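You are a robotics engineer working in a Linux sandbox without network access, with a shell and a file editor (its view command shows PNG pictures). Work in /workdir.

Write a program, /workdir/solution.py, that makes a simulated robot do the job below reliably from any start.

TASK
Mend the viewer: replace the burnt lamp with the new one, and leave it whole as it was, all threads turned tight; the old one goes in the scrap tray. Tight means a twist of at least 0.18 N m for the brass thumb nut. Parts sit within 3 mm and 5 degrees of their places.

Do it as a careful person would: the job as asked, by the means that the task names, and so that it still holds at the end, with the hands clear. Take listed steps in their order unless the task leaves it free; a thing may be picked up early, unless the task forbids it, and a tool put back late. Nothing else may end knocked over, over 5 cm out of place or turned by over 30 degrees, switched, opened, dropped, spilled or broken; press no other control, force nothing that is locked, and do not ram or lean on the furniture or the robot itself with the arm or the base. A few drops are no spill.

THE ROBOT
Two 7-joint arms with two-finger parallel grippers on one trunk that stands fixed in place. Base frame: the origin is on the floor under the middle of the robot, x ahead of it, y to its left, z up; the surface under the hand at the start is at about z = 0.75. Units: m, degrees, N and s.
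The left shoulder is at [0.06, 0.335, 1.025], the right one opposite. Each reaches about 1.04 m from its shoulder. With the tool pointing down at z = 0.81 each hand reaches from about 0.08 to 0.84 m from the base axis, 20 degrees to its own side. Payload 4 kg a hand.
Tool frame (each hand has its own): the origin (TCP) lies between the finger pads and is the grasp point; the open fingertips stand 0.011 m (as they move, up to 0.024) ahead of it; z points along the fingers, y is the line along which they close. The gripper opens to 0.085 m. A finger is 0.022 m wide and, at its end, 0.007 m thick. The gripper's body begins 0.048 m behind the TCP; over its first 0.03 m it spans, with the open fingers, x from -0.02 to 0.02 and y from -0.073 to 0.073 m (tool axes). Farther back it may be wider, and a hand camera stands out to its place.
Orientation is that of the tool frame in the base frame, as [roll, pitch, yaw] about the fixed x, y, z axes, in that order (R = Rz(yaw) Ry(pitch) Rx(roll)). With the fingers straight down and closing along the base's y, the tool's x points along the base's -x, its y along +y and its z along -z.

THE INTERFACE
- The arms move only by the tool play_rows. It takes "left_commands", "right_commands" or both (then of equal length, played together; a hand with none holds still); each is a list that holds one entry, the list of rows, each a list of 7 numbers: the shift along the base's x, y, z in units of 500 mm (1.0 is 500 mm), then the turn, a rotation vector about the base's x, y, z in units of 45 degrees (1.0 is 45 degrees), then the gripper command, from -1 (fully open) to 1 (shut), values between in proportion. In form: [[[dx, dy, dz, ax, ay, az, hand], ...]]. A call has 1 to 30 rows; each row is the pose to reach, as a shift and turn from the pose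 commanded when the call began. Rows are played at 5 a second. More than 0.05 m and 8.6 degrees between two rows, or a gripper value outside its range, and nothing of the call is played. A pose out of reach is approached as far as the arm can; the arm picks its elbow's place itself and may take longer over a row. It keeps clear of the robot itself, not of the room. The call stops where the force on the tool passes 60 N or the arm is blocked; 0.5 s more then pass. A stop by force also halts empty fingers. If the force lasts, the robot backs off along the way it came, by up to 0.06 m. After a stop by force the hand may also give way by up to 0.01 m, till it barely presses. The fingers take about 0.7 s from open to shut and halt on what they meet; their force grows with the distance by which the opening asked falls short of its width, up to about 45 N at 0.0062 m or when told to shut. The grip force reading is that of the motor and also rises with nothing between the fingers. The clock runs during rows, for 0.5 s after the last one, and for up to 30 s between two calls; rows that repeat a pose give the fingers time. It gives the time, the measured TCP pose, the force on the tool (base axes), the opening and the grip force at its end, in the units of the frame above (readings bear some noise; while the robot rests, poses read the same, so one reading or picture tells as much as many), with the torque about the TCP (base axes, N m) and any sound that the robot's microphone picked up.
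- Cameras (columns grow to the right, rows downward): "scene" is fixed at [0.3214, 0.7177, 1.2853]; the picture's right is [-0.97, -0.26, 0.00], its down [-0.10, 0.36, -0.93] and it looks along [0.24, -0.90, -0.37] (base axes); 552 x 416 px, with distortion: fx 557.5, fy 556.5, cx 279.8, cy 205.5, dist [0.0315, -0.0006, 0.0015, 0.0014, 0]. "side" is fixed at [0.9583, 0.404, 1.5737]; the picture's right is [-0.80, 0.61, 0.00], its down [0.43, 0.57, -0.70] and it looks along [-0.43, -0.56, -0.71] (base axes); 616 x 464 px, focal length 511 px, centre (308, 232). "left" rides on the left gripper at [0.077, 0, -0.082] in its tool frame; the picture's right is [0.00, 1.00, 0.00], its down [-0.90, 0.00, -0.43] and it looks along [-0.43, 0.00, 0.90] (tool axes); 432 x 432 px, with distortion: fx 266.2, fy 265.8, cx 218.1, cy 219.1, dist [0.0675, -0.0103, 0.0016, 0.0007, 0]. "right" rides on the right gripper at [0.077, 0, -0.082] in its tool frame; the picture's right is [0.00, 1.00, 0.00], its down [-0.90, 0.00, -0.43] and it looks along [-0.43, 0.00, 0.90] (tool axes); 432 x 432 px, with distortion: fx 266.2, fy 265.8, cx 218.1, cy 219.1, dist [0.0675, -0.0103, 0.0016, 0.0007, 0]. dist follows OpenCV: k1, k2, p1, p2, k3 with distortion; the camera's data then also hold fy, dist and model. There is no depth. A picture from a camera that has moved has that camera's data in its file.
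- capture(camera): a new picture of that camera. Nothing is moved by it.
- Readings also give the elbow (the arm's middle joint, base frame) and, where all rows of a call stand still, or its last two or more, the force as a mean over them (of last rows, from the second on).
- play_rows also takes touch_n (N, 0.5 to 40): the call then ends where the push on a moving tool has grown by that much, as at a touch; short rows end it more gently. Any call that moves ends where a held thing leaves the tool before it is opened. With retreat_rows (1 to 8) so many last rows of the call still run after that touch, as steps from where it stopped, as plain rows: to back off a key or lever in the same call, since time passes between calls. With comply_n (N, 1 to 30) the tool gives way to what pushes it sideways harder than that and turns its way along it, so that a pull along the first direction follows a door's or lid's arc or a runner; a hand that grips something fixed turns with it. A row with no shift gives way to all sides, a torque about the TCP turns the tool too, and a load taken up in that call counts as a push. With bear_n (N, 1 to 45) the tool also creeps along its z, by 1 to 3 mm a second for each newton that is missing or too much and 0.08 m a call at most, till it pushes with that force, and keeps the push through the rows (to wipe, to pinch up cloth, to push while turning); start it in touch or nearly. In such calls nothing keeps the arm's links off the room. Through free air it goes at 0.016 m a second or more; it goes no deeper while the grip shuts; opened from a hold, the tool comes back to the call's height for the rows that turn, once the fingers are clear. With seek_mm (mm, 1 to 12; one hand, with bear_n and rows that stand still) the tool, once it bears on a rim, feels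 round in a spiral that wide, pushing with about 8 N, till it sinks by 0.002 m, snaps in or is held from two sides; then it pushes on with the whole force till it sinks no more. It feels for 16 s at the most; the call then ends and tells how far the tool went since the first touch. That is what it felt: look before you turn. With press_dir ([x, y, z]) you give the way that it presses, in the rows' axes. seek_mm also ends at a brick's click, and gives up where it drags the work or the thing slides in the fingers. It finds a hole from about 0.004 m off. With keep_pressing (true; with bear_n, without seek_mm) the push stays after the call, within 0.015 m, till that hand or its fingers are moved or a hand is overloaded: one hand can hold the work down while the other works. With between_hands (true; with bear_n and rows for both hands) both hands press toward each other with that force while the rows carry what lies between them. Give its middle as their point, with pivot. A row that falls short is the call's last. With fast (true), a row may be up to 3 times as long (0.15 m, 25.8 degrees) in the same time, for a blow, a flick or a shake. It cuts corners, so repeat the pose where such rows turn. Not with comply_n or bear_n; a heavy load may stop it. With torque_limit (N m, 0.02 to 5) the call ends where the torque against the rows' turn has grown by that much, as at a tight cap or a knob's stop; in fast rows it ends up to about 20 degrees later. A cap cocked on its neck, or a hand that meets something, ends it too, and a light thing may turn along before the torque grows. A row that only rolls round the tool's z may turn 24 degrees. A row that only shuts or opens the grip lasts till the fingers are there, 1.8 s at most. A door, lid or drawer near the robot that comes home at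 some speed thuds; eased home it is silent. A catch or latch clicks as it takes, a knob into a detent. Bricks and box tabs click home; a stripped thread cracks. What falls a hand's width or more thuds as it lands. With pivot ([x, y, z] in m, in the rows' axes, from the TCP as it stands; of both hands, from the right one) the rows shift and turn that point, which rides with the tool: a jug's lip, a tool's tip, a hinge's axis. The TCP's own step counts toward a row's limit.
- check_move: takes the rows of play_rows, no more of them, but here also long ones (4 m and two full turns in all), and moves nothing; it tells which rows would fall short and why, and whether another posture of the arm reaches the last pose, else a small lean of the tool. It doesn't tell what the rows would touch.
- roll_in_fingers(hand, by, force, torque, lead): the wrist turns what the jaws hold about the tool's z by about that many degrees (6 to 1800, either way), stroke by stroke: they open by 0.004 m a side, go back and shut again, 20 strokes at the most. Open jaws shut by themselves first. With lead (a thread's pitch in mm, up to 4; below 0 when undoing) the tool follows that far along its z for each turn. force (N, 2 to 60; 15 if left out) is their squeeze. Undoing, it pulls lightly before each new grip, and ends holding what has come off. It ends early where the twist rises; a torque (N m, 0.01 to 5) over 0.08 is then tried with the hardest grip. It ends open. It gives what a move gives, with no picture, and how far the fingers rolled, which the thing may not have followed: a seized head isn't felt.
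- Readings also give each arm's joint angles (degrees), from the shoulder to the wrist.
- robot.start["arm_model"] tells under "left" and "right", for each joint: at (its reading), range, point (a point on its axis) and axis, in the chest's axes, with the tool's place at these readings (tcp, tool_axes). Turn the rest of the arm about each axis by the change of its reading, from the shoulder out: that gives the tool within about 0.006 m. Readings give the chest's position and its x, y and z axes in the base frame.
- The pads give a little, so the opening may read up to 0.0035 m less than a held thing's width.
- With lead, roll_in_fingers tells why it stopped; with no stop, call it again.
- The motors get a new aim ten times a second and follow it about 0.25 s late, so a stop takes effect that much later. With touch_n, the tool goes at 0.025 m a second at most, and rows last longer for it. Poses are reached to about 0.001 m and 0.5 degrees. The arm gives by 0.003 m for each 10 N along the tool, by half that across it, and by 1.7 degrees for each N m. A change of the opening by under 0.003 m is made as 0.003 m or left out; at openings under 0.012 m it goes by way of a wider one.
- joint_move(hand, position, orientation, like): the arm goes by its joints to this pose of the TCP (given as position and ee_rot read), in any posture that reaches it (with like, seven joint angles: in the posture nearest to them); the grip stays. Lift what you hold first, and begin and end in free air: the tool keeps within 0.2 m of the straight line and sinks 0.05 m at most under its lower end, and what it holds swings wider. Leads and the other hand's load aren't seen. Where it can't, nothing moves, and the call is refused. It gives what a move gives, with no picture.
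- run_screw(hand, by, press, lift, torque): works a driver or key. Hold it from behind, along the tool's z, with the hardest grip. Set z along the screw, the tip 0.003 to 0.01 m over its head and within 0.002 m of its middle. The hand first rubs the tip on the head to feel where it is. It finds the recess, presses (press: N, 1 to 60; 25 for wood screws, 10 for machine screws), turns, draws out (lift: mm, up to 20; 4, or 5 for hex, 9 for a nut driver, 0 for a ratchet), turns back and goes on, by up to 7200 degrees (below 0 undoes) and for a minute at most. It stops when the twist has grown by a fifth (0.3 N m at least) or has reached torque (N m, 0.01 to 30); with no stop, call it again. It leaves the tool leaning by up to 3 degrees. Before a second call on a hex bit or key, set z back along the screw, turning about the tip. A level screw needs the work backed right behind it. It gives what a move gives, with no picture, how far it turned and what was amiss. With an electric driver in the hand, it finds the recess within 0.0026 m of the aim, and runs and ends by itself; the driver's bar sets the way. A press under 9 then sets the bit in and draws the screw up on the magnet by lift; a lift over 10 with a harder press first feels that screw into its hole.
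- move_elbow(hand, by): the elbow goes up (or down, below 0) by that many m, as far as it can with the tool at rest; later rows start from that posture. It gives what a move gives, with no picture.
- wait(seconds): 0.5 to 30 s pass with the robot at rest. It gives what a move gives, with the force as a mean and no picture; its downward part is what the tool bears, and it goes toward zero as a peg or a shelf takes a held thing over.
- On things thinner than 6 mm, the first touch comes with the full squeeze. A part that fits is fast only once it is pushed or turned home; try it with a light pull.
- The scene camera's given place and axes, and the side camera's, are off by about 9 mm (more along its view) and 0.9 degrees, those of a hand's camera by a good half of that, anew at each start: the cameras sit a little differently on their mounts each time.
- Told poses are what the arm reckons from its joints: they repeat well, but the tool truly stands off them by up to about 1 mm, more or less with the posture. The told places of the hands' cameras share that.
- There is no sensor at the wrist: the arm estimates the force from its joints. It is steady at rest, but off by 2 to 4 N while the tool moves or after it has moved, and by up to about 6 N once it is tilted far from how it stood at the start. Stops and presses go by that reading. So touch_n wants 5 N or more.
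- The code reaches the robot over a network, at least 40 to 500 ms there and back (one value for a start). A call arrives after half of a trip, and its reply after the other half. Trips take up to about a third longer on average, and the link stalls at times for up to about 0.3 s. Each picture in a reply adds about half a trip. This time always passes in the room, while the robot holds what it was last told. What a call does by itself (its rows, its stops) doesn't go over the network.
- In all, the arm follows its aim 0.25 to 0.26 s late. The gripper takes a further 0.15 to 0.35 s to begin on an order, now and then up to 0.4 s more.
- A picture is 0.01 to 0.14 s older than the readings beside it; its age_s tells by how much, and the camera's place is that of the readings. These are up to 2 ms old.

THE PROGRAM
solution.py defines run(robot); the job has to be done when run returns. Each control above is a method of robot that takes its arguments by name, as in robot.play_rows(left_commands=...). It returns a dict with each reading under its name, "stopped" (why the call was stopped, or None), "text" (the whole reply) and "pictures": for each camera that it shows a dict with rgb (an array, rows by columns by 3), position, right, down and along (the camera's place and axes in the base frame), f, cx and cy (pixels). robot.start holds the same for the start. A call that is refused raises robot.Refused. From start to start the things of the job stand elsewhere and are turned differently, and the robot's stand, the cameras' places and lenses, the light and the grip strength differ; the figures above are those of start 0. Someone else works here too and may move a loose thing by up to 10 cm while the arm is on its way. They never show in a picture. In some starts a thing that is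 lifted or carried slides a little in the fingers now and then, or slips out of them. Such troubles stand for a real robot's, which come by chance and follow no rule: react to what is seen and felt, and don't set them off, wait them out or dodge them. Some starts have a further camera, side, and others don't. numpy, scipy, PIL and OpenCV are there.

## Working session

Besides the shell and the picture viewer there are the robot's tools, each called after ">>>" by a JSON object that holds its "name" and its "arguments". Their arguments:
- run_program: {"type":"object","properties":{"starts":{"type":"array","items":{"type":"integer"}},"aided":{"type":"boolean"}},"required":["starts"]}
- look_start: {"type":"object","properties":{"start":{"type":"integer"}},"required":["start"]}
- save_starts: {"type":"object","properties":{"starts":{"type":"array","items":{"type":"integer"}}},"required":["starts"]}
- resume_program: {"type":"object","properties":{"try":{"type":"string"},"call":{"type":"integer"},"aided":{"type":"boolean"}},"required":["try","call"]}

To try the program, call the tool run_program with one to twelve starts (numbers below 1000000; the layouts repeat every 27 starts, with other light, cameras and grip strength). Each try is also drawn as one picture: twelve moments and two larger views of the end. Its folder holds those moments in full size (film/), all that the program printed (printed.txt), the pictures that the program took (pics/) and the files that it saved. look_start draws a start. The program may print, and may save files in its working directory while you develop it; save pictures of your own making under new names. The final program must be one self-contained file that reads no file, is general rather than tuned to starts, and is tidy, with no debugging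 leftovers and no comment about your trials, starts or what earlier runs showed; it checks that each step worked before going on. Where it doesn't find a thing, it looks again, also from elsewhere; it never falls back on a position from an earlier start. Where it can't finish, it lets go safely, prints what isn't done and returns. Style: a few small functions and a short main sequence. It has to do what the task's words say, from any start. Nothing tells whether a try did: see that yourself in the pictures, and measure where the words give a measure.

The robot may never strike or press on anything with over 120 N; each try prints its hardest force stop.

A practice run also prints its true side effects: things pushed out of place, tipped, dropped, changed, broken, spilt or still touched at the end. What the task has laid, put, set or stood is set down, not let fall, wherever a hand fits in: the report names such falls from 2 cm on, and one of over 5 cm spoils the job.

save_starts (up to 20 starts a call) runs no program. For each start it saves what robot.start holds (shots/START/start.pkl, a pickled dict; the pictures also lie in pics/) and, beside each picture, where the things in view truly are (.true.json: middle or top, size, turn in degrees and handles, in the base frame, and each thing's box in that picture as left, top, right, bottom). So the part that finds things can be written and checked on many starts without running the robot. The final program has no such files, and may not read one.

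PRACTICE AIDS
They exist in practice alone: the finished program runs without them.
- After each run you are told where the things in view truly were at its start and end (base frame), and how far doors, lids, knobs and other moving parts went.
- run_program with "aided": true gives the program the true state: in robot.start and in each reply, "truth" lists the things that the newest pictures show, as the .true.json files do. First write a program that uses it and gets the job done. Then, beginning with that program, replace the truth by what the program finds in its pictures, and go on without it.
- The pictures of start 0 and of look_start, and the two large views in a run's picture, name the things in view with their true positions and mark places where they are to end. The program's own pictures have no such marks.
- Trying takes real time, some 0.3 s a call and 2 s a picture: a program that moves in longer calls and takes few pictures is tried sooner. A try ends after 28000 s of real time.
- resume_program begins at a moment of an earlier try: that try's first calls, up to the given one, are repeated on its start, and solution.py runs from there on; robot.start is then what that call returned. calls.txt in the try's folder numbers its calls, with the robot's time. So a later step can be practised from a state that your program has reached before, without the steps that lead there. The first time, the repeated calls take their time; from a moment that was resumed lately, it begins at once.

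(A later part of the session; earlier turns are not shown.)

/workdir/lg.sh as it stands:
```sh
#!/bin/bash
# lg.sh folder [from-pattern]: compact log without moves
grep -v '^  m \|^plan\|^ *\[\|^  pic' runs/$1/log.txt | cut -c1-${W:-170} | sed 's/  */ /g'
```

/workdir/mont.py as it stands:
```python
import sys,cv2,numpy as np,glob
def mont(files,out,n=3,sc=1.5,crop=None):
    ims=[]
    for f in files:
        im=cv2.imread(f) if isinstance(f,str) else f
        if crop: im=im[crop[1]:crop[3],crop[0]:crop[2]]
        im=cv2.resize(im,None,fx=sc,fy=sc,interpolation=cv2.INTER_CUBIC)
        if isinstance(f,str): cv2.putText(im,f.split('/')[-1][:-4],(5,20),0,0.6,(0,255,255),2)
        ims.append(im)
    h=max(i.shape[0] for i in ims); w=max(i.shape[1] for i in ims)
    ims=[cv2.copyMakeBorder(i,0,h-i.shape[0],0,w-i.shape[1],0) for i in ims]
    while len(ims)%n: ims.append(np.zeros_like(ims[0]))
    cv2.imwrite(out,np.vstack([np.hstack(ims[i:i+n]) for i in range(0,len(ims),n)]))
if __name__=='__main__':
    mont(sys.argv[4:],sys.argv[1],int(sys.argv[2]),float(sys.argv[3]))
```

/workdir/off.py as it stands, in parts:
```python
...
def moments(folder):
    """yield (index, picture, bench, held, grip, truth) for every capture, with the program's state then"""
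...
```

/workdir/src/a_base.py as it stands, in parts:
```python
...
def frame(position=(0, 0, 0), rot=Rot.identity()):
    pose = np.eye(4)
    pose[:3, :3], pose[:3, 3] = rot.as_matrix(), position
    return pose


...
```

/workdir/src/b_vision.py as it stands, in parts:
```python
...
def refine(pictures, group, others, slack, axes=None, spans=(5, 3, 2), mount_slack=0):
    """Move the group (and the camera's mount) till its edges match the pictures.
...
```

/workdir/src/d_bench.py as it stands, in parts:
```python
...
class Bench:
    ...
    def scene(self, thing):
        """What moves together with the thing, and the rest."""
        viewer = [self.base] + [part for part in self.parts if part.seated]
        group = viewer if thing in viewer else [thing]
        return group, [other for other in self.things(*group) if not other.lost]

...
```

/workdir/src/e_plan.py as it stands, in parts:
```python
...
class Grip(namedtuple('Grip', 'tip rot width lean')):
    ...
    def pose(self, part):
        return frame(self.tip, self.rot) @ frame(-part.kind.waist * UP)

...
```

```bash
cd /workdir && cat src/b_vision.py src/d_bench.py
```

```text
# ---------------------------------------------------------------- seeing

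def colour_masks(rgb):
    smooth = cv2.GaussianBlur(rgb.astype(np.float32) / 255, (0, 0), 1.0)
    hue, sat, val = cv2.split(cv2.cvtColor(smooth, cv2.COLOR_RGB2HSV))
    green = (abs(hue - 163) < 17) & (sat > 0.3)
    mat_hue, mat_val = np.median(np.append(hue[green], 163)), np.median(np.append(val[green], 0.4))
    mat = (abs(hue - mat_hue) < 13) & (sat > 0.25)
    teal, blue = (abs(hue - mat_hue - 27) < 14) & (sat > 0.35), (abs(hue - 228) < 18) & (sat > 0.45)
    return {'mat': mat, 'teal': teal, 'blue': blue, 'other': ~(mat | teal | blue),
            'brass': (abs(hue - 45) < 17) & (sat > 0.45) & (val > 0.7 * mat_val),
            'pale': ((sat < 0.25) | (abs(hue - 50) < 20) & (val > 1.8 * mat_val)) & (val > mat_val),
            'black': (sat < 0.35) & (val < 1.1 * mat_val)}


def sample(image, pixels):
    grid = np.moveaxis(pixels, -1, 0)[::-1]
    return ndimage.map_coordinates(image, grid, order=1, output=np.float32)


class Picture:
    """A picture from the hand camera. The mount's error is shared by all pictures."""

    def __init__(self, shot, tool_pose, gap, mount):
        axes = np.column_stack([shot['right'], shot['down'], shot['along']])
        self.told, self.mount = frame(shot['position'], Rot.from_matrix(axes)), mount
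        self.focal, self.centre = np.array([shot['f'], shot['fy']]), np.array([shot['cx'], shot['cy']])
        self.dist, self.size = np.array(shot['dist'], float), np.array(shot['rgb'].shape[1::-1])
        self.hand = Thing('hand', solids=fingers(gap), pose=tool_pose)
        self.masks = {name: mask.astype(np.uint8) for name, mask in colour_masks(shot['rgb']).items()}
        self.tones = cv2.split(cv2.GaussianBlur(np.sqrt(shot['rgb'].astype(np.float32) / 255), (0, 0), 0.8))

    @property
    def camera(self):
        return self.told @ self.mount

    def project(self, points, camera=None):
        local = carry(np.linalg.inv(self.camera if camera is None else camera), points)
        x, y = np.moveaxis(np.clip(local[..., :2] / np.maximum(local[..., 2:], 1e-3), -1.2, 1.2), -1, 0)
        k1, k2, p1, p2 = self.dist[:4]
        r2 = x * x + y * y
        gain = 1 + r2 * (k1 + r2 * k2) + 2 * (p1 * y + p2 * x)
        return np.stack([x * gain + p2 * r2, y * gain + p1 * r2], axis=-1) * self.focal + self.centre

    def shows(self, points, things):
        pixels = self.project(points)
        seen = np.all((pixels > 3) & (pixels < self.size - 4), axis=1)
        for thing in [self.hand, *things]:
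            seen &= ~thing.hides(points, self.camera[:3, 3])
        return seen

    def edges(self, group, others):
        """The group's visible edge points and the directions across them in the picture."""
        points, along = [], []
        for thing in group:
            for solid in thing.solids:
                spots, ways = solid.edges(thing.own(self.camera[:3, 3]))
                points.append(carry(thing.pose, spots))
                along.append(ways @ thing.pose[:3, :3].T)
        points, along = np.vstack(points), np.vstack(along)
        seen = self.shows(points, group + others)
        step = self.project(points[seen] + 1e-4 * along[seen]) - self.project(points[seen])
        return points[seen], step[:, ::-1] * (1, -1) / (np.linalg.norm(step, axis=1)[:, None] + 1e-12)

    def faces(self, group, others):
        """The group's visible face points, by colour."""
        found = {}
        for thing in group:
            for colour, spots in (face for solid in thing.solids for face in solid.faces(thing.lying()) if face[0]):
                found.setdefault(colour, []).append(carry(thing.pose, spots))
        found = {colour: np.vstack(spots) for colour, spots in found.items()}
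        return {colour: spots[self.shows(spots, group + others)] for colour, spots in found.items()}

    def contrast(self, pixels, across):
        """How sharply the colour changes across these pixels."""
        return np.sqrt(sum((sample(tone, pixels + across) - sample(tone, pixels - across)) ** 2
                           for tone in self.tones))

    def nearest_edges(self, pixels, across, span):
        """The edge pixel that best matches each pixel, and how clear it is (0 to 1)."""
        steps = np.arange(-span - 1, span + 1.1, 0.5)
        profile = self.contrast(pixels[:, None] + steps[:, None] * across[:, None], across[:, None] * 0.75)
        before, middle, after = profile[:, :-2], profile[:, 1:-1], profile[:, 2:]
        clear = np.where((middle >= before) & (middle > after), middle ** 2 / (middle ** 2 + 0.03 ** 2), 0)
        best = np.arange(len(pixels)), np.argmax(clear * np.exp(-0.5 * (steps[1:-1] / span) ** 2), axis=1)
        bend = np.minimum(before[best] - 2 * middle[best] + after[best], -1e-9)
        shift = steps[1:-1][best[1]] + np.clip(0.25 * (before[best] - after[best]) / bend, -0.5, 0.5)
        return pixels + shift[:, None] * across, clear[best]


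def refine(pictures, group, others, slack, axes=None, spans=(5, 3, 2), mount_slack=0):
    """Move the group (and the camera's mount) till its edges match the pictures.

    slack gives the likely error of the shift and the turn, in the given axes or the base's.
    """
    axes = frame(group[0].place) if axes is None else axes
    back, slack = np.linalg.inv(axes), np.r_[slack, np.zeros(6) + mount_slack]
    free = np.flatnonzero(slack)
    starts, mounted = [thing.pose for thing in group], pictures[0].mount.copy()
    motion, guess = np.eye(4), np.zeros(len(free))

    def moved(values):
        full = np.zeros(12)
        full[free] = values * slack[free]
        return axes @ twist(full[:6]) @ back, mounted @ twist(full[6:])

    def misfit(values):
        body, mount = moved(values)
        return np.concatenate([0.5 * values] + [
            clear * np.sum((picture.project(carry(body, points), picture.told @ mount) - found) * across, axis=1)
            for picture, points, across, found, clear in matches])

    for span in spans:
        matches = []
        for picture in pictures:
            points, across = picture.edges(group, others)
            matches.append((picture, carry(np.linalg.inv(motion), points), across,
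                            *picture.nearest_edges(picture.project(points), across, span)))
        guess = least_squares(misfit, guess, loss='cauchy', f_scale=0.3 * span, max_nfev=12).x
        motion, pictures[0].mount[:] = moved(guess)
        for thing, start in zip(group, starts):
            thing.pose = motion @ start
    return agreement(pictures, group, others)


def agreement(pictures, group, others):
    """The share of the group's edges that the pictures show, times the share of its colours."""
    edges, colours = [], []
    for picture in pictures:
        points, across = picture.edges(group, others)
        pixels = picture.project(points)
        found, clear = picture.nearest_edges(pixels, across, 1.5)
        edges.append(clear * np.exp(-0.5 * np.sum((found - pixels) ** 2, axis=1) / 1.5 ** 2))
        colours += [sample(picture.masks[colour], picture.project(spots))
                    for colour, spots in picture.faces(group, others).items()]
    edges, colours = np.concatenate(edges), np.concatenate(colours)
    return edges.sum() / (len(edges) + 3) * colours.sum() / (len(colours) + 1)


def sweep(pictures, group, others, radius, step):
    """Slide the group on the level to where its edges and colours match best."""
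    steps = np.arange(-radius, radius + 1e-6, step)
    shifts = np.array(list(product(steps, steps, [0])))[:, None]
    edges, colours = [], []
    for picture in pictures:
        points, across = picture.edges(group, others)
        few = slice(None, None, 1 + len(points) // 80)
        change = picture.contrast(picture.project(points[few] + shifts), across[few] * 2)
        edges.append(change / (change + 0.08))
        colours += [sample(picture.masks[colour], picture.project(spots[::1 + len(spots) // 40] + shifts))
                    for colour, spots in picture.faces(group, others).items()]
    edges, colours = np.hstack(edges), np.hstack(colours)
    scores = edges.sum(axis=1) / (edges.shape[1] + 3) * colours.sum(axis=1) / (colours.shape[1] + 1)
    for thing in group:
        thing.pose = frame(shifts[np.argmax(scores), 0]) @ thing.pose
    return scores.max()


def stands_out(pictures, thing):
    """The share of the thing's surroundings in the pictures that is of another colour than itself."""
    same = [np.zeros(1)]
    for picture in pictures:
        outline = cv2.convexHull(picture.project(thing.body()).astype(np.int32))
        patch = picture.masks[thing.kind.colour]
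        inner = cv2.dilate(cv2.fillConvexPoly(0 * patch, outline, 1), np.ones((7, 7)))
        same.append(patch[cv2.dilate(inner, np.ones((11, 11))) > inner])
    return 1 - np.concatenate(same).mean()


def pattern(pictures, thing, end):
    """By how much the top (1) or bottom (-1) of a round thing is more patterned than a plain face; 0 if unseen."""
    disc = np.vstack([share * thing.solids[0].a * around(np.arange(16) * np.pi / 8) for share in (0.1, 0.35, 0.55, 0.72)])
    points, spreads = carry(thing.pose, disc + (end > 0) * thing.length * UP), []
    for picture in pictures:
        sight = picture.camera[:3, 3] - points[0]
        if end * thing.pose[:3, 2] @ sight > 0.4 * np.linalg.norm(sight):
            spreads.append(max(np.ptp(np.percentile(sample(tone, picture.project(points)), (10, 90))) for tone in picture.tones))
    return np.median(spreads) - 0.05 if spreads else 0.0


# ---------------------------------------------------------------- the bench

CELL, CORNER, CELLS = 0.0025, np.array([0.0, -0.65]), (480, 520)
GRID = np.stack([*(CORNER[:, None, None] + CELL * np.indices(CELLS)), np.full(CELLS, TABLE)], axis=-1)
LEVEL = (0.004, 0.004, 0, 0, 0, 0.04)
LOOSE = (0.004, 0.004, 0.002, 0.08, 0.08, 0.08)
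SURE, GOOD = 0.3, 0.48    # how well a thing must fit where it is expected, and where it is sought


def cells(points):
    index = np.clip((points[..., :2] - CORNER) / CELL + 0.5, 0, np.subtract(CELLS, 1)).astype(int)
    return index[..., 0], index[..., 1]


def grown(heights, margin):
    width = 2 * int(round(margin / CELL)) + 1
    return cv2.dilate(heights, cv2.getStructuringElement(cv2.MORPH_ELLIPSE, (width, width)))


def tops(things):
    """How high the things reach in each cell; 0 where there is none."""
    heights = np.zeros(CELLS, np.float32)
    for thing in things:
        for solid in thing.solids:
            corners = carry(thing.pose, np.vstack([solid.corners + solid.middle + z * UP for z in (solid.low, solid.high)]))
            outline = cv2.convexHull(np.column_stack(cells(corners)[::-1]).astype(np.int32))
            heights = np.maximum(heights, cv2.fillConvexPoly(0 * heights, outline, float(corners[:, 2].max())))
    return heights


def headroom(points, heights):
    return np.min(points[:, 2] - heights[cells(points)])


class Bench:
    """What is known of the things on the table and of the free mat between them."""

    def __init__(self):
        self.base, self.tray, self.new_lamp = Thing('base'), Tray('tray'), Thing('new lamp', (0, 0, 0.022))
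        self.burnt_lamp, self.diffuser = Thing('burnt lamp', (0, 0, 0.022)), Thing('diffuser', (0, 0, 0.022))
        self.plate, self.bridge = Thing('plate', (0, 0, 0.058)), Thing('bridge', (0, 0, 0.12))
        self.sleeves = [Thing('sleeve', (x, 0, 0.07)) for x in ENDS]
        self.nuts = [Thing('nut', (x, 0, NUT_DOWN)) for x in ENDS]
        self.stack = [self.diffuser, self.plate, *self.sleeves, self.bridge, *self.nuts]
        self.parts = [self.new_lamp, self.burnt_lamp, *self.stack]
        self.new_lamp.seated = False
        self.mount, self.free = np.eye(4), np.zeros(CELLS, bool)

    def things(self, *without):
        return [thing for thing in (self.base, self.tray, *self.parts) if thing.pose is not None and thing not in without]

    def scene(self, thing):
        """What moves together with the thing, and the rest."""
        viewer = [self.base] + [part for part in self.parts if part.seated]
        group = viewer if thing in viewer else [thing]
        return group, [other for other in self.things(*group) if not other.lost]

    def put(self, thing, pose):
        thing.pose = pose
        for part in self.parts:
            if part.seated:
                part.pose = self.base.pose @ part.seat

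    def seat_of(self, part):
        return self.base.pose @ part.seat

    def has_arrived(self, part, goal):
        if goal in (SEAT, TIGHT):
            run_down = part.name != 'nut' or part.seat[2, 3] < NUT_DOWN + 0.0025
            return part.seated and run_down and (goal == SEAT or part.tight)
        if part.seated or part.lost:
            return False
        if goal == TRAY:
            return np.all(abs(self.tray.own(part.waist())) < (0.045, 0.035, 0.03))
        clear = headroom(part.body(), grown(self.heights(part), 0.015)) > -0.004
        return clear and part.tilt() < 6 and part.place[2] < TABLE + 0.005

    def steps_left(self):
        """The parts and goals that are still open, in their order."""
        steps = [(part, ASIDE) for part in self.parts if part.buried]
        steps += [(part, ASIDE) for part in reversed(self.stack) if self.burnt_lamp.seated]
        steps += [(self.burnt_lamp, TRAY)]
        steps += [(part, SEAT) for part in [self.new_lamp, *self.stack]]
        steps += [(nut, TIGHT) for nut in reversed(self.nuts)]
        return [step for step in steps if not self.has_arrived(*step)]

    def note_free(self, pictures):
        """Mark as free what these pictures show of the mat, and the ground under known things."""
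        for picture in pictures:
            mat = cv2.morphologyEx(picture.masks['mat'], cv2.MORPH_OPEN, np.ones((9, 9)))
            self.free |= sample(mat, picture.project(GRID)) > 0.9
        regions = ndimage.label(self.free | (grown(tops(self.things()), 0.02) > 0))[0]
        self.free = regions == 1 + np.argmax(np.bincount(regions.ravel())[1:])

    def heights(self, *without):
        """The height map. Whatever is not free counts as a slope that rises from its outline."""
        inside = cv2.distanceTransform(np.uint8(~self.free), cv2.DIST_L2, 3) * CELL
        return np.maximum(TABLE + np.minimum(1.7 * inside, 0.2), tops(self.things(*without)))

    def calibrate(self, close, far):
        """Find the error of the camera's mount from pictures of the viewer that were taken all round."""
        (viewer, _), pose, seen = self.scene(self.base), self.base.pose, []
        for picture in close:
            self.put(self.base, pose)
            sweep([picture], viewer, [], 0.022, 0.002)
            refine([picture], viewer, [], (0.004, 0.004, 0.008, 0, 0, 0.03))
            seen.append(self.base.place - pose[:3, 3])
        effects = np.vstack([np.hstack([np.eye(3)[:, :2], -picture.camera[:3, :3]]) for picture in close])
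        shifts = np.linalg.lstsq(effects, np.concatenate(seen), rcond=None)[0]
        self.mount[:] = self.mount @ frame(shifts[2:])
        self.put(self.base, frame(at(shifts, 0)) @ pose)
        return refine(close + far, viewer, [], LEVEL, spans=(5, 3, 2, 2), mount_slack=[0.005] * 3 + [0.008] * 3)

    def patches(self, pictures, thing):
        """Places where the pictures show a patch of the thing's colour and size that is no known part."""
        group, others = self.scene(thing)
        grid = GRID[::2, ::2].copy()
        grid[..., 2] = np.maximum(TABLE, cv2.medianBlur(tops(others)[::2, ::2].copy(), 5)) + thing.kind.size
        points, size, strength = grid.reshape(-1, 3), thing.kind.size / (2 * CELL), 0
        for picture in pictures:
            patch = sample(picture.masks[thing.kind.colour], picture.project(points))
            patch[patch > 0] *= picture.shows(points[patch > 0], others)
            patch = patch.reshape(grid.shape[:2])
            strength = np.maximum(strength, ndimage.gaussian_filter(patch, 0.6 * size) - ndimage.gaussian_filter(patch, 1.6 * size))
        loose = [other for other in others if other.seat is not None and (not other.seated or other.name == thing.name)]
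        strength *= (grown(tops(loose), 0.005)[::2, ::2] == 0) & (abs(grid[..., 0] - 0.54) < 0.34) & (abs(grid[..., 1]) < 0.5)
        strength *= (apart(grid, RIGHT_HAND) > 0.17) & (grid[..., 1] + 0.55 > 2 * (0.4 - grid[..., 0]))
        peaks = (strength == ndimage.maximum_filter(strength, 1 + int(3 * size))) & (strength > 0.08)
        return grid[peaks][np.argsort(-strength[peaks])[:6]] - thing.kind.size * UP

    def best_pose(self, pictures, thing, poses, radius, slack=LEVEL):
        """How well the thing fits near the best of these poses, and where."""
        (group, others), tried, fitted = self.scene(thing), [], []
        for pose in poses:
            self.put(thing, pose)
            fit = sweep(pictures, group, others, radius, 0.001 + 0.06 * radius)
            tried.append((0 if thing.overlaps(others) else fit, thing.pose))
        for _, pose in sorted(tried, key=lambda pair: -pair[0])[:4]:
            self.put(thing, pose)
            fit = refine(pictures, group, others, slack, frame(thing.waist()), spans=(6, 4, 2))
            fitted.append((0 if thing.overlaps(others) else fit * stands_out(pictures, thing), thing.pose))
        return max(fitted, key=lambda pair: pair[0])

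    def guesses(self, pictures, thing, places):
        """For each place the level pose in which the thing fits best there, the likeliest first."""
        found, heights = [], grown(tops(self.scene(thing)[1]), thing.solids[0].a)
        for place in places:
            supports = {TABLE} if thing.seat is None else {TABLE, round(place[2], 3), round(max(TABLE, float(heights[cells(place)])), 3)}
            poses = [thing.resting(place, rot, support) for support in supports for rot in thing.turns()]
            found.append(self.best_pose(pictures, thing, poses, 0.004 + thing.kind.size))
        return sorted(found, key=lambda pair: -pair[0])

    def try_leaning(self, pictures, part, level_fit):
        """Take a part as leaning on something if it fits clearly better so. Gives the fit."""
        level = best = 1.15 * level_fit, part.pose
        for angle in (0.4, 0.2) if level_fit < 0.7 else ():
            low, rots = part.body()[:, 2].min(), [Rot.from_rotvec(angle * axis) * part.rot for axis in around(np.arange(8) * np.pi / 4)]
            poses = [part.resting(part.waist(), rot, support) for rot in [part.rot, *rots] for support in {TABLE, round(low, 3)}]
            best = max(best, self.best_pose(pictures, part, poses, 0.012, LOOSE), key=lambda pair: pair[0])
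            part.pose = best[1]
        return level_fit if best is level else best[0]

    def right_way_up(self, pictures, part):
        """Turn a part's pose end for end if the pictures show its pattern or collar at the other end."""
        pose, end = part.pose, PATTERNED_END.get(part.name)
        flipped = pose @ frame(part.length * UP, Rot.from_euler('x', np.pi))
        if end and pattern(pictures, part, end) < pattern(pictures, part, -end):
            part.pose = flipped
        elif part.name == 'nut' and part.tilt() < 45:
            fit, part.pose = agreement(pictures, *self.scene(part)), flipped
            if agreement(pictures, *self.scene(part)) < 0.85 * fit:
                part.pose = pose

    def try_seat(self, pictures, part, rival):
        """Take a part as seated unless it fits better in a rival pose. Gives that fit, or 0."""
        pose, fits = part.pose, []
        for z in np.arange(NUT_DOWN, NUT_UP + 1e-6, 0.001) if part.name == 'nut' else [part.seat[2, 3]]:
            part.pose = self.base.pose @ frame(at(part.seat[:3, 3], z))
            fits.append((refine(pictures, *self.scene(part), (0.0005, 0.0005, 0, 0, 0, 0), spans=(2,)), z))
        fit, z = max(fits)
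        seat, distinct, part.pose = part.place, stands_out(pictures, part), pose
        alike = part.tilt() < 6 and np.linalg.norm(part.place - seat) < 0.01
        if fit < SURE or fit * distinct < rival * (0.9 if alike else 1.05):
            return 0
        part.seat[2, 3], part.seated = z + 1e-6, True
        self.put(self.base, self.base.pose)
        return fit
```

```bash
cd /workdir && cat src/e_plan.py src/z_dev.py; cat t26.py; ls runs | tail -30; python3 build.py final
```

```text
# ---------------------------------------------------------------- planning

SLACK = 0.014    # how much wider than a part the fingers open
LEANS = (0, 10, -10, 20, -20, 30, -30, -38, 42, 52)
FINGERTIP = fingertip(0.0) * UP


class Grip(namedtuple('Grip', 'tip rot width lean')):
    """How a part sits in the fingers: its waist and its turn in the tool frame, its width
    between them, and the hand's lean for setting it down."""

    def pose(self, part):
        return frame(self.tip, self.rot) @ frame(-part.kind.waist * UP)

    def landed(self, yaw):
        """The part's turn when the hand sets it down at this yaw."""
        return tool_turn(yaw, self.lean) * self.rot


class Imprint:
    """The edges of a part as the camera saw them when it had just been gripped."""

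    def __init__(self, picture, part, grip, others):
        points, across = picture.edges([part], others)
        pixels = picture.project(points)
        found, clear = picture.nearest_edges(pixels, across, 3)
        keep = clear > 0.6
        self.part, self.grip, self.points = part, grip, part.own(points[keep])
        self.across, self.offsets, self.down = across[keep], (found - pixels)[keep], -picture.hand.pose[2, :3]
        self.strength = np.clip(picture.contrast(found[keep], self.across), 0.03, 0.15)

    def grip_in(self, picture):
        """The grip that explains where these edges are now: the part may have sunk or tipped."""
        tip, rot, width, lean = self.grip
        slides = np.array(list(product([0, *np.arange(0.0015, 0.015, 0.0005)], np.arange(-16, 17, 2))))
        grips = [Grip(tip + sunk * self.down, Rot.from_euler('y', -tipped, degrees=True) * rot, width, lean + tipped)
                 for sunk, tipped in slides]
        points = np.array([carry(picture.hand.pose @ grip.pose(self.part), self.points) for grip in grips])
        shown = np.minimum(1, picture.contrast(picture.project(points) + self.offsets, self.across) / self.strength)
        scores = shown.sum(axis=1) / (len(self.points) + 1) - abs(slides) @ (4, 0.012) - 0.05 * slides.any(axis=1)
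        note('hold', self.part.name, len(self.points), 'zero %.2f best %.2f' % (scores[8], scores.max()), slides[np.argmax(scores)] * (1000, 1))  #D
        return grips[np.argmax(scores)]


def pad_point(width, lean, room):
    """The point of the pads that leaves their lowest corner this much room under it."""
    sin, cos = np.sin(np.radians(lean)), np.cos(np.radians(lean))
    inset = 0.011 * min(1, room / (0.011 * abs(sin) + 0.003 * cos))
    return np.array([np.sign(sin) * (inset - 0.011), 0, fingertip(width) - (room - inset * abs(sin)) / cos])


def grip_on(part, yaw, lean, shift=0.0, depth=0.012):
    """The grip of a hand that stands so, shifted along its pads and at most this deep under the waist."""
    kind, rot = part.kind, tool_turn(yaw, lean).inv() * part.rot
    closing = rot.inv().apply((0, 1, 0))
    square = closing * (1, 1, 0) if part.round and abs(closing[2]) < 0.7 else closing * (abs(closing) == abs(closing).max())
    rot = rot * Rot.from_rotvec(np.cross(square / np.linalg.norm(square), closing))
    room = min(depth, kind.room if part.tilt() < 45 else max(0.002, part.waist()[2] - part.body()[:, 2].min() - 0.0025))
    offset = tool_turn(0, lean).inv().apply((shift, 0, 0))
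    if square[2]:
        offset += rot.apply((kind.waist - part.length / 2) * UP)
        return Grip(pad_point(part.length, lean, room) + offset, rot, part.length, 0.0 if part.round else lean)
    up = rot.apply(UP)
    leans = np.degrees(np.arctan2(up[0], -up[2])) + np.array([0, 90, -90, 180, -180])
    return Grip(pad_point(kind.width, lean, room) + offset, rot, kind.width, leans[abs(leans - 7) < 49][0])


def yaws_at(point, yaws=None):
    if yaws is None:
        return heading(point - SHOULDER) + np.arange(30, 331, 15)
    return [wound(yaw, point) for yaw in yaws]


def grip_yaws(part):
    """The hand's yaws in which the pads close squarely on the part: across it or on its ends."""
    x, y, z = part.pose[:3, :3].T
    if part.round and abs(z[2]) > 0.98:
        return yaws_at(part.waist())
    ways = [np.cross(UP, z), z] if part.round else [x, y, z] if part.name == 'bridge' else [y, z]
    return yaws_at(part.waist(), [heading(way) + side for way in ways if abs(way[2]) < 0.6 for side in (90, 270)])


def nut_lean(nut, seat):
    """The hand stands upright over a nut, unless it is too far away for that."""
    tilt = tool_pose(at(seat[:3, 3], TABLE + NUT_UP + nut.kind.waist), 0, 0, PAD)[1]
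    return 0.0 if tilt < 3 else 1.75 * tilt


@cache
def hand_hull(gap):
    return hull(fingers(gap) + HOUSING)


def cheapest(ways):
    """The way of least cost, which comes first in each; None if none will do."""
    return min((way for way in ways if way[0] < np.inf), key=lambda way: way[0], default=None)


class Planner:
    """Chooses how the hand stands when it takes a part and when it sets it down."""

    def __init__(self, bench, part, arm):
        self.bench, self.part, self.arm = bench, part, arm
        self.heights = bench.heights(part)
        self.maps = [grown(self.heights, margin) for margin in (0.0025, 0.0075, 0.015)]

    def clearance(self, height):
        """For each cell the distance to whatever stands higher than this."""
        return cv2.distanceTransform(np.uint8(self.heights < TABLE + height), cv2.DIST_L2, 3) * CELL

    def snags(self, pose):
        """How often something has just gone wrong with the hand about like this."""
        return sum(np.linalg.norm(carry(pose - snag, hand_hull(0.0)[::20]), axis=1).max() < 0.08 for snag in self.arm.snags)

    def cost(self, point, yaw, lean, grip, seated=False):
        """How awkward it is for the hand to stand so."""
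        pose = tool_pose(point, yaw, lean, grip.tip)[0]
        points = carry(pose, hand_hull(grip.width + SLACK))
        tight = [headroom(points, heights) < 0.001 for heights in self.maps]
        lifted = at(point, TABLE + POST_TOP + self.part.kind.waist) if self.part.seat[0, 3] or not self.part.round else point
        tilt = tool_pose(lifted if seated else point + 0.02 * UP, yaw, lean, grip.tip)[1]
        if tight[0] or tilt > 11 or off_middle(yaw, point) > 156 or crowds_right_hand(pose):
            return np.inf
        return (3 * tight[1] + 0.7 * tight[2] + 2 * self.snags(pose) ** 2 + 0.4 * tilt ** 2 + abs(lean) / 15
                + (off_middle(yaw, point) / 140) ** 4 + abs(yaw - self.arm.yaw) / 500)

    def taking(self, goal):
        """The cost, the yaw, the lean and the grip for taking the part to this goal; None if there is no way."""
        part, leans, shifts = self.part, LEANS, [0, 0.007, -0.007] + [0.045, -0.045] * (self.part.name == 'plate')
        if goal == SEAT and part.tilt() > 6:
            return None
        if part.name == 'nut' and (part.seated or goal == SEAT):
            leans = [nut_lean(part, self.bench.seat_of(part))]
        best = self.best_grip(goal, leans, [(0, 0.012)])
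        if not part.seated and goal != SEAT and (not best or self.arm.snags[1:]):
            best = self.best_grip(goal, leans, list(product(shifts, (0.012, 0.004))))
        note('plan', part.name, goal, best and (best[:3], best[3].tip, best[3].width, best[3].lean))  #D
        return best

    def best_grip(self, goal, leans, variants):
        part, ways, best = self.part, [], None
        for yaw, lean, (shift, depth) in product(grip_yaws(part), leans, variants):
            grip = grip_on(part, yaw, lean, shift, depth)
            over = 0 if goal == TRAY else 1 - grip.landed(0).apply(UP)[2]
            cost = self.cost(part.waist(), yaw, lean, grip, part.seated) + abs(grip.lean) / 15
            unusual = bool(shift) + (depth < 0.012) + (grip.width != part.kind.width)
            ways.append((cost + 25 * over + 2 * unusual, yaw, lean, grip))
        for cost, yaw, lean, grip in sorted(ways, key=lambda way: way[0]):
            if cost < (best[0] if best else np.inf):
                landing = self.landing(grip, goal) if goal in (SEAT, TRAY) else [0]
                best = cheapest(filter(None, [best, landing and (cost + landing[0], yaw, lean, grip)]))
        return best

    def resting(self, grip, place, yaw, support):
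        """The held part's pose when it is set down there, or just above if the fingers reach lower."""
        pose = self.part.resting(place, grip.landed(yaw), support)
        depth = -tool_turn(0, grip.lean).apply(hand_hull(grip.width + SLACK) - grip.tip)[:, 2].min()
        return frame(max(0, support + 0.0015 + depth - self.part.waist(pose)[2]) * UP) @ pose

    def landing(self, grip, goal):
        """The cost, the part's pose and the hand's yaw for setting it down; None if there is no way."""
        part, seat, tray = self.part, self.bench.seat_of(self.part), self.bench.tray.place
        if goal == ASIDE:
            return cheapest(self.parkings(grip))
        if goal == TRAY:
            ways = [(0, self.resting(grip, tray, yaw, TABLE + TRAY_FLOOR), yaw) for yaw in yaws_at(tray)]
        else:
            as_before = wound(heading(seat[:3, 0]) - heading(grip.landed(0).apply((1, 0, 0))), seat[:3, 3])
            ways = [(0, seat, as_before)] + [(2 * (part.name != 'nut'), seat, yaw) for yaw in yaws_at(seat[:3, 3]) if part.round]
        return cheapest((extra + self.cost(part.waist(pose), yaw, grip.lean, grip, goal == SEAT), pose, yaw)
                        for extra, pose, yaw in ways)

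    def parkings(self, grip):
        """Ways to set the part on the free mat. One that lies over needs room to be stood up there."""
        part, low, tall = self.part, self.clearance(0.001), self.clearance(0.065)
        spots = GRID[::6, ::6].reshape(-1, 3)
        spots = spots[(abs(apart(spots, SHOULDER) - 0.51) < 0.17) & (apart(spots, RIGHT_HAND) > 0.23) & (low[cells(spots)] > 0.03)]
        for yaw in range(0, 360, 30):
            pose = self.resting(grip, np.zeros(3), yaw, TABLE)
            under = cells(spots[:, None] + part.body(pose)[::3])
            costs = (100 * np.maximum(0, 0.055 - low[under].min(axis=1)) + 30 * np.maximum(0, 0.09 - tall[under].min(axis=1))
                     + 20 * np.maximum(0, 0.38 - spots[:, 0]) + 6 * apart(spots, self.arm.point))
            order = [index for index in np.argsort(costs) if low[under][index].min() > 0.015]
            for index in order[:12] + order[12::15]:
                there = frame(at(spots[index], 0)) @ pose
                point = part.waist(there)
                cost = costs[index] + self.cost(point, wound(yaw, point), grip.lean, grip)
                if pose[2, 2] < 0.7:
                    cost += min(20, *(self.cost(point + 0.004 * UP, wound(heading(pose[:3, 2]) + side, point), lean, grip._replace(tip=PAD))
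                                      for side, lean in ((0, 52), (180, -38))))
                yield cost, there, wound(yaw, point)

    def shoves(self):
        """Ways to push the part into the open with shut fingers: the cost, start, end, yaw and lean."""
        body, own, low = self.part.body(), tops([self.part]), self.clearance(0.001)
        beside, resting = grown(own, 0.0175), min(0, headroom(body, self.heights))
        for way in around(np.radians(np.arange(0, 360, 15))):
            line = body.mean(axis=0) + np.arange(-0.12, 0.07, 0.005)[:, None] * way
            path = line[max(0, np.argmax(beside[cells(line)] > 0) - 1):][:13]
            if min(headroom(body + far * way, self.heights) for far in (0.015, 0.03, 0.045)) < resting - 0.004:
                continue
            for yaw, lean in product(yaws_at(path[0], heading(way) + np.arange(0, 360, 90)), (0, 25, -25)):
                poses = [tool_pose(point, yaw, lean, FINGERTIP)[0] for point in path[::3]]
                rise = 0.003 - min(headroom(carry(pose, hand_hull(0.0)), self.maps[0]) for pose in poses)
                start, end = path[[0, -1]] + rise * UP
                if own[cells(path)].max() > start[2] + 0.005 and off_middle(yaw, start) < 156:
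                    cost = 2 * self.snags(tool_pose(end, yaw, lean, FINGERTIP)[0]) + abs(lean) / 25 + 20 * start[2]
                    yield cost - 100 * low[cells(body + 0.04 * way)].mean(), start, end, yaw, lean

# ---------------------------------------------------------------- development only
import pickle, traceback, time
np.set_printoptions(suppress=True,precision=4,linewidth=250)
LOG=open('log.txt','w'); DEV={'truth':None,'t':0}
def note(*a): print(*a,file=LOG,flush=True)
def note_move(s,rep,legs,options):
    extra=' | '.join(l for l in rep['text'].split('\n') if not l.startswith(('t:','left_','right_','chest','left joints','right joints','stops so far')))[:260]
    note('  m t%.1f %s y%.0f l%.1f e%.1f err %s r%s F%s gap %.4f %s %s'%(rep['t'],s.point,s.yaw,s.lean,tool_pose(s.point,s.yaw,s.lean,s.tip)[1],np.round((s.pose-s.aim)[:3,3]*1e3,1),np.round(turn_between(s.aim,s.pose),1),np.array(rep['left_force']),s.gap,options or '',extra))
def note_fit(tag,thing,score,before):
    top=max(s.high for s in thing.solids); c=carry(thing.pose,UP*(0.003 if thing.name=='tray' else top/2)); err=''
    ts=[t for t in DEV['truth'] or [] if t['name'].endswith(thing.name.split()[-1]) and ('top' if thing.name=='tray' else 'centre') in t]
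    if ts:
        t=min(ts,key=lambda t:np.linalg.norm(c-t.get('centre',t.get('top')))); err='err %s tilt %s dyaw %.1f'%(np.round((c-t.get('centre',t.get('top')))*1e3,1),t.get('tilt'),0 if thing.round else (heading(thing.pose[:3,0])-t['yaw']+90)%180-90)
    if tag=='held' and not err: return
    note('FIT',tag,thing.name,'%.2f'%score,thing.place,'tilt %.1f'%thing.tilt(),'moved',np.round((thing.place-before[:3,3])*1e3,1),err)
class Recorder:
    def __init__(s,robot):
        s.robot,s.start,s.Refused,s.calls,s.n=robot,robot.start,robot.Refused,[],0; s.keep('start',{},robot.start)
    def keep(s,name,kw,rep):
        r=dict(rep); DEV['t']=rep.get('t',DEV['t'])
        if name=='capture': DEV['truth']=rep.get('truth')
        if r.get('pictures'):
            r['pictures']={c:{**p,'rgb':cv2.imencode('.png',p['rgb'])[1].tobytes()} for c,p in r['pictures'].items()}
            if name=='capture':
                s.n+=1; note('  pic',s.n-1,'call',len(s.calls))
                j=DEV.get('job')
                if j: r['state']=dict(mount=j.bench.mount.copy(),things=[(t.pose,t.seated,t.lost,None if t.seat is None else t.seat.copy()) for t in (j.bench.base,j.bench.tray,*j.bench.parts)],held=j.held and j.bench.parts.index(j.held),grip=j.grip and tuple(j.grip),free=np.packbits(j.bench.free))
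        with open('calls.pkl','ab') as f: pickle.dump((name,kw,r),f)
        s.calls.append(name)
    def __getattr__(s,name):
        def call(**kw):
            rep=('inject' in globals() and inject(s.robot,name,kw)) or getattr(s.robot,name)(**kw); s.keep(name,kw,rep); return rep
        return call
_run=run; _init=Job.__init__
def _new(self,robot): _init(self,robot); DEV['job']=self
Job.__init__=_new
def run(robot):
    try: _run(Recorder(robot)); note('END t',DEV['t'])
    except Exception: note(traceback.format_exc()); print('CRASH')
from off import *
import sys,collections
res=collections.defaultdict(list)
for run in sys.argv[1:]:
    prev=None
    for k,st,make in moments(run):
        if st['held'] is not None and prev!=st['held']:
            p,b,held,grip=make(); o=b.scene(held)[1]; pose=held.pose
            a=agreement([p],[held],o); r=refine([p],[held],o,(0.001,0.001,0.001,0.02,0.02,0.02),spans=(3,2))
            ts=[t for t in true(p.truth or [],held.name.split()[-1]) if 'centre' in t]; e=min([np.linalg.norm(carry(pose,held.length/2*UP)-t['centre']) for t in ts] or [np.nan])
            res[held.name].append((round(r,2),round(a,2),round(e*1e3,1),round(held.tilt()),run[-3:],k))
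        prev=st['held']
for n,v in res.items():
    v.sort(); print(n,len(v),'median',v[len(v)//2][:2],[tuple(map(lambda x:float(x) if not isinstance(x,(str,int)) else x,q)) for q in v[:6]])
018_start74
018_start75
018_start76
018_start77
018_start78
018_start79
018_start80
018_start81
018_start82
018_start83
019_start108
019_start109
019_start110
019_start111
019_start112
019_start113
019_start114
019_start115
019_start116
019_start117
020_start110
020_start113
020_start114
020_start118
020_start119
020_start120
020_start121
020_start122
020_start123
020_start124
1443 lines
```

```bash
cd /workdir && cat off.py && cat > t27.py <<'E'
from off import *
import sys,collections
res=collections.defaultdict(list)
for run in sys.argv[1:]:
    prev=None
    for k,st,make in moments(run):
        if st['held'] is not None and prev!=st['held']:
            p,b,held,grip=make(); o=b.scene(held)[1]; pose=held.pose
            if held.name=='plate':
                out=[]
                for dx in (0,0.005,0.01,0.02,0.04,0.06,0.07,0.08,-0.02,-0.07):
                    held.pose=pose@frame((dx,0,0))
                    out.append(round(float(refine([p],[held],o,(0.001,0.001,0.001,0.02,0.02,0.02),spans=(3,2))),2))
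                print(run,k,round(pose[2,3],3),out)
        prev=st['held']
E
python3 t27.py 018_start74 018_start75 018_start76 018_start77 018_start78 018_start79 020_start124 020_start110
```

```text
"""offline helpers"""
import json,cv2,numpy as np,glob,os,re
from mont import mont
G={'note':lambda *a:None,'note_move':lambda *a:None}
def loadsrc(names=None):
    src=''.join(open(f).read() for f in sorted(glob.glob('/workdir/src/[a-y]_*.py')))
    exec(compile(src,'src','exec'),G); return G
loadsrc(); globals().update(G)
np.set_printoptions(suppress=True,precision=4,linewidth=200)
NOM=None
def shot(path):
    d=json.load(open(path[:-4]+'.json')); d['rgb']=cv2.imread(path)[...,::-1].copy(); return d
def tool_of(d):
    cam=frame(d['position'],Rot.from_matrix(np.column_stack([d['right'],d['down'],d['along']])))
    a=np.arctan2(0.077,0.16); m=np.column_stack([[0,1,0],[-np.cos(a),0,-np.sin(a)],[-np.sin(a),0,np.cos(a)]])
    return cam@np.linalg.inv(frame([0.077,0,-0.082],Rot.from_matrix(m)))
def pic(path,gap,mount):
    d=shot(path); p=Picture(d,tool_of(d),gap,mount); p.rgb=d['rgb']; return p
def draw(p,group,others=(),sc=2,crop=None,hand=False):
    im=cv2.resize(p.rgb[...,::-1],None,fx=sc,fy=sc,interpolation=cv2.INTER_CUBIC)
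    im=(255*(im/255.)**0.75).astype(np.uint8)
    pts,_=p.edges(list(group),list(others)); px=(p.project(pts)+0.5)*sc-0.5
    for q in px: cv2.circle(im,tuple(int(v*16) for v in q),16,(0,0,255),-1,cv2.LINE_AA,4)
    if hand:
        for s in p.hand.solids:
            for q in (p.project(carry(p.hand.pose,s.edges(np.array([1,0,0.]))[0]))+0.5)*sc: cv2.circle(im,tuple(int(v) for v in q),1,(255,0,255),-1)
    if crop:
        c=px.mean(0).astype(int) if len(px) else np.array(im.shape[:2])//2; im=cv2.getRectSubPix(im,(crop,crop),tuple(map(float,c)))
    return im
def viewer(x,y,yaw,names=('diffuser','plate','sleeve','bridge','nut')):
    b=Thing('base',pose=frame([x,y,TABLE],spin(yaw))); g=[b]
    for n,s in [('burnt lamp',(0,0,.022)),('diffuser',(0,0,.022)),('plate',(0,0,.058)),('sleeve',(.07,0,.07)),('sleeve',(-.07,0,.07)),('bridge',(0,0,.12)),('nut',(.07,0,.132)),('nut',(-.07,0,.132))]:
        if n in names: t=Thing(n,s); t.pose=b.pose@t.seat; g.append(t)
    return g

import pickle
def calls(folder):
    out=[]
    with open(folder+'/calls.pkl','rb') as f:
        while True:
            try: out.append(pickle.load(f))
            except EOFError: break
    return out
def decode(p):
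    p=dict(p); p['rgb']=cv2.imdecode(np.frombuffer(p['rgb'],np.uint8),1); return p
def pose_of(r): return frame(r['left_position'], Rot.from_euler('xyz', r['left_ee_rot'], degrees=True))
def pictures_of(folder,mount,which=None):
    cs=calls(folder); last=cs[0][2]; out=[]; k=0
    for n,kw,r in cs:
        if 'left_position' in r: last=r
        if n=='capture':
            if which is None or k in which:
                s=decode(r['pictures']['left']); p=Picture(s,pose_of(last),last['left_finger_gap'],mount); p.rgb=s['rgb']; p.truth=r.get('truth'); out.append(p)
            k+=1
    return out
def true(truth,name): return [t for t in truth if t['name'].endswith(name)]

def moments(folder):
    """yield (index, picture, bench, held, grip, truth) for every capture, with the program's state then"""
    cs=calls(folder); last=cs[0][2]; k=-1
    for n,kw,r in cs:
        if 'left_position' in r: last=r
        if n!='capture': continue
        k+=1; st=r['state']
        def make(r=r,last=last,st=st):
            b=Bench(); b.mount[:]=st['mount']; b.free=np.unpackbits(st['free']).reshape(CELLS).astype(bool)
            for t,(pose,seated,lost,seat) in zip((b.base,b.tray,*b.parts),st['things']): t.pose,t.seated,t.lost,t.seat=pose,seated,lost,seat
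            s=decode(r['pictures']['left']); p=Picture(s,pose_of(last),last['left_finger_gap'],b.mount); p.rgb=s['rgb']; p.truth=r.get('truth'); p.tool=pose_of(last); p.gap=last['left_finger_gap']
            held=None if st['held'] is None else b.parts[st['held']]; grip=st['grip'] and Grip(*st['grip'])
            if held: held.pose=p.tool@grip.pose(held)
            return p,b,held,grip
        yield k,st,makeTraceback (most recent call last):
  File "/workdir/t27.py", line 6, in <module>
    for k,st,make in moments(run):
                     ~~~~~~~^^^^^
  File "/workdir/off.py", line 60, in moments
    cs=calls(folder); last=cs[0][2]; k=-1
  File "/workdir/off.py", line 39, in calls
    with open(folder+'/calls.pkl','rb') as f:
         ~~~~^^^^^^^^^^^^^^^^^^^^^^^^^^
FileNotFoundError: [Errno 2] No such file or directory: '018_start74/calls.pkl'
```

```bash
cd /workdir && ./lg.sh 020_start124 | grep -n 'plate' | head -40
```

```text
40:== plate aside
41:FIT confirm plate 0.72 [0.4864 0.0584 0.808 ] tilt 0.0 moved [0. 0. 0.] err [ 0.4 -1.6 0. ] tilt 0 dyaw -0.3
43:hold plate 51 zero 0.91 best 0.91 [0. 0.]
44:FIT held plate 0.00 [0.6751 0.1891 0.772 ] tilt 0.4 moved [0. 0. 0.] err [ 0.1 -0.9 0. ] tilt 0 dyaw -0.9
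45:FIT confirm plate 0.70 [0.6753 0.1889 0.75 ] tilt 0.0 moved [ 0.3 -0.9 0. ] err [ 0.3 -1.1 0. ] tilt 0 dyaw 0.3
100:== plate into its place
101:FIT confirm plate 0.75 [0.6751 0.1891 0.75 ] tilt 0.0 moved [-0.3 0.3 0. ] err [ 0.1 -0.9 0. ] tilt 0 dyaw 0.3
102:INJECT plate [0.6028, 0.1464, 0.8449] 0.0
104:search plate None [(0.76, [0.619, 0.16, 0.75]), (0.34, [0.857, 0.053, 0.75]), (0.21, [0.451, 0.016, 0.808]), (0.11, [0.648, 0.457, 0.75])]
105:FIT close plate 0.64 [0.6169 0.1573 0.757 ] tilt 17.4 moved [-0.3 -2.9 7. ] err [-1.1 -1.2 -0.3] tilt 18 dyaw 0.3
106:== plate aside
107:FIT confirm plate 0.57 [0.6173 0.1576 0.757 ] tilt 17.4 moved [0.4 0.2 0. ] err [-0.7 -1. -0.3] tilt 18 dyaw 0.5
108:!! mishap the fingers missed the plate
109:search plate None [(0.87, [0.633, 0.174, 0.75]), (0.22, [0.846, -0.009, 0.75]), (0.21, [0.853, 0.065, 0.75]), (0.18, [0.461, 0.02, 0.808]), (0.12, [0.566, 0.495, 0.75])]
110:FIT close plate 0.69 [0.6326 0.1737 0.75 ] tilt 0.0 moved [0. 0. 0.] err [-0.4 -1.3 0. ] tilt 0 dyaw 0.2
111:== plate into its place
112:FIT confirm plate 0.69 [0.6328 0.1739 0.75 ] tilt 0.0 moved [0.2 0.2 0. ] err [-0.2 -1.1 0. ] tilt 0 dyaw 0.2
113:hold plate 16 zero 0.69 best 0.69 [0. 0.]
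114:FIT held plate 0.00 [0.4019 0.0276 0.9206] tilt 0.4 moved [0. 0. 0.] err [-49.1 57.6 4.6] tilt 3 dyaw 0.4
117:hold plate 16 zero 0.72 best 0.72 [0. 0.]
118:FIT held plate 0.00 [0.4868 0.0601 0.9007] tilt 0.2 moved [0. 0. 0.] err [-49.2 58.1 4.7] tilt 3 dyaw 0.4
119:hold plate 16 zero 0.69 best 0.69 [0. 0.]
120:FIT held plate 0.00 [0.4867 0.0598 0.8859] tilt 0.2 moved [0. 0. 0.] err [-48.3 57.8 4.9] tilt 3 dyaw 0.4
121:hold plate 16 zero 0.70 best 0.70 [0. 0.]
122:FIT held plate 0.00 [0.4865 0.0596 0.8097] tilt 0.5 moved [0. 0. 0.] err [-49.6 57.6 4.7] tilt 3 dyaw 0.4
123:FIT confirm plate 0.25 [0.4858 0.0589 0.808 ] tilt 0.0 moved [0. 0. 0.] err [-47.2 62.9 24. ] tilt 24 dyaw 3.7
```

```bash
cd /workdir && python3 t27.py runs/018_start7[4-9] runs/020_start124 runs/020_start110; ./lg.sh 020_start124 | sed -n '120,150p'
```

```text
runs/018_start74 34 0.807 [0.65, 0.36, 0.29, 0.22, 0.18, 0.22, 0.23, 0.22, 0.37, 0.24]
runs/018_start74 40 0.808 [0.65, 0.37, 0.28, 0.21, 0.2, 0.24, 0.22, 0.22, 0.37, 0.25]
runs/018_start74 67 0.75 [0.66, 0.31, 0.3, 0.19, 0.13, 0.15, 0.14, 0.18, 0.23, 0.15]
runs/018_start75 34 0.808 [0.58, 0.4, 0.34, 0.35, 0.18, 0.2, 0.3, 0.37, 0.25, 0.26]
runs/018_start75 61 0.75 [0.66, 0.35, 0.27, 0.22, 0.14, 0.16, 0.22, 0.22, 0.24, 0.16]
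runs/018_start76 34 0.808 [0.54, 0.47, 0.36, 0.24, 0.17, 0.2, 0.28, 0.33, 0.23, 0.29]
runs/018_start76 61 0.75 [0.54, 0.34, 0.28, 0.2, 0.14, 0.14, 0.15, 0.18, 0.22, 0.15]
runs/018_start77 34 0.807 [0.59, 0.43, 0.36, 0.31, 0.25, 0.19, 0.26, 0.26, 0.25, 0.24]
runs/018_start77 61 0.749 [0.58, 0.41, 0.25, 0.23, 0.16, 0.14, 0.16, 0.19, 0.2, 0.13]
runs/018_start78 34 0.807 [0.63, 0.52, 0.36, 0.31, 0.17, 0.18, 0.23, 0.28, 0.2, 0.25]
runs/018_start78 61 0.75 [0.67, 0.44, 0.26, 0.22, 0.13, 0.14, 0.22, 0.2, 0.19, 0.17]
runs/018_start79 34 0.807 [0.61, 0.49, 0.35, 0.36, 0.28, 0.3, 0.34, 0.33, 0.26, 0.26]
runs/018_start79 61 0.749 [0.5, 0.4, 0.24, 0.28, 0.16, 0.17, 0.19, 0.18, 0.21, 0.16]
runs/020_start124 34 0.808 [0.58, 0.4, 0.33, 0.36, 0.2, 0.19, 0.26, 0.38, 0.26, 0.21]
runs/020_start124 73 0.75 [0.67, 0.36, 0.25, 0.22, 0.14, 0.16, 0.23, 0.23, 0.24, 0.21]
runs/020_start124 84 0.751 [0.13, 0.18, 0.11, 0.13, 0.11, 0.17, 0.09, 0.08, 0.11, 0.29]
runs/020_start110 34 0.807 [0.59, 0.45, 0.35, 0.28, 0.19, 0.18, 0.25, 0.32, 0.21, 0.26]
runs/020_start110 64 0.75 [0.64, 0.35, 0.25, 0.21, 0.14, 0.13, 0.14, 0.21, 0.21, 0.17]
runs/020_start110 70 0.75 [0.53, 0.35, 0.29, 0.2, 0.14, 0.14, 0.16, 0.2, 0.21, 0.15]
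runs/020_start110 74 0.75 [0.57, 0.35, 0.24, 0.21, 0.14, 0.13, 0.17, 0.21, 0.21, 0.17]
FIT held plate 0.00 [0.4867 0.0598 0.8859] tilt 0.2 moved [0. 0. 0.] err [-48.3 57.8 4.9] tilt 3 dyaw 0.4
hold plate 16 zero 0.70 best 0.70 [0. 0.]
FIT held plate 0.00 [0.4865 0.0596 0.8097] tilt 0.5 moved [0. 0. 0.] err [-49.6 57.6 4.7] tilt 3 dyaw 0.4
FIT confirm plate 0.25 [0.4858 0.0589 0.808 ] tilt 0.0 moved [0. 0. 0.] err [-47.2 62.9 24. ] tilt 24 dyaw 3.7
shift 1.5
!! mishap the base is not where it should be
search base None [(0.38, [0.486, 0.059, 0.75])]
FIT close base 0.37 [0.4856 0.0596 0.75 ] tilt 0.0 moved [0. 0. 0.] err [-0.4 -0.4 -0.5] tilt 0 dyaw -0.1
search base 0.54 [(0.29, [0.482, 0.062, 0.75]), (0.14, [0.833, -0.171, 0.75])]
FIT close base 0.37 [0.4854 0.0598 0.75 ] tilt 0.0 moved [0. 0. 0.] err [-0.6 -0.2 -0.5] tilt 0 dyaw -0.2
search base 0.42 [(0.36, [0.486, 0.06, 0.75])]
FIT close base 0.37 [0.4856 0.059 0.75 ] tilt 0.0 moved [0. 0. 0.] err [-0.4 -1. -0.5] tilt 0 dyaw -0.2
search base 0.64 [(0.38, [0.485, 0.06, 0.75]), (0.2, [0.905, -0.143, 0.75])]
FIT close base 0.38 [0.4857 0.059 0.75 ] tilt 0.0 moved [0. 0. 0.] err [-0.3 -1. -0.5] tilt 0 dyaw -0.2
FIT close base 0.20 [ 0.9607 -0.1661 0.75 ] tilt 0.0 moved [0. 0. 0.] err [ 474.7 -226.1 -0.5] tilt 0 dyaw 29.4
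== sleeve into its place
FIT confirm sleeve 0.75 [ 0.5392 -0.1258 0.75 ] tilt 0.0 moved [ 0.1 -0. 0. ] err [-0.8 -0.8 0. ] tilt 0 dyaw 0.0
hold sleeve 90 zero 0.86 best 0.86 [0. 0.]
FIT held sleeve 0.00 [0.5323 0.0057 0.9211] tilt 0.3 moved [0. 0. 0.] err [ 0.2 -0.3 -0.9] tilt 0 dyaw 0.0
FIT confirm base 0.31 [0.4867 0.0591 0.75 ] tilt 0.0 moved [1. 0.2 0. ] err [ 0.7 -0.9 -0.5] tilt 0 dyaw -0.1
shift 1.3
hold sleeve 90 zero 0.90 best 0.90 [0. 0.]
FIT held sleeve 0.00 [0.5311 0.0059 0.901 ] tilt 0.3 moved [0. 0. 0.] err [ 0. -0.1 -1. ] tilt 0 dyaw 0.0
hold sleeve 90 zero 0.88 best 0.88 [0. 0.]
FIT held sleeve 0.00 [0.5315 0.0057 0.886 ] tilt 0.3 moved [0. 0. 0.] err [ 0.4 -1.3 -1. ] tilt 0 dyaw 0.0
hold sleeve 90 zero 0.66 best 0.66 [0. 0.]
FIT held sleeve 0.00 [0.5318 0.006 0.8196] tilt 0.2 moved [0. 0. 0.] err [-0.2 -1. -1.4] tilt 0 dyaw 0.0
FIT confirm sleeve 0.32 [0.5323 0.0062 0.82 ] tilt 0.0 moved [0. 0. 0.] err [-0.7 -0.8 15. ] tilt 1 dyaw 0.0
== sleeve into its place
FIT confirm sleeve 0.73 [0.5089 0.2196 0.75 ] tilt 0.0 moved [-0.2 0.4 0. ] err [-0.1 -1.4 0. ] tilt 0 dyaw 0.0
hold sleeve 88 zero 0.76 best 0.76 [0. 0.]
```

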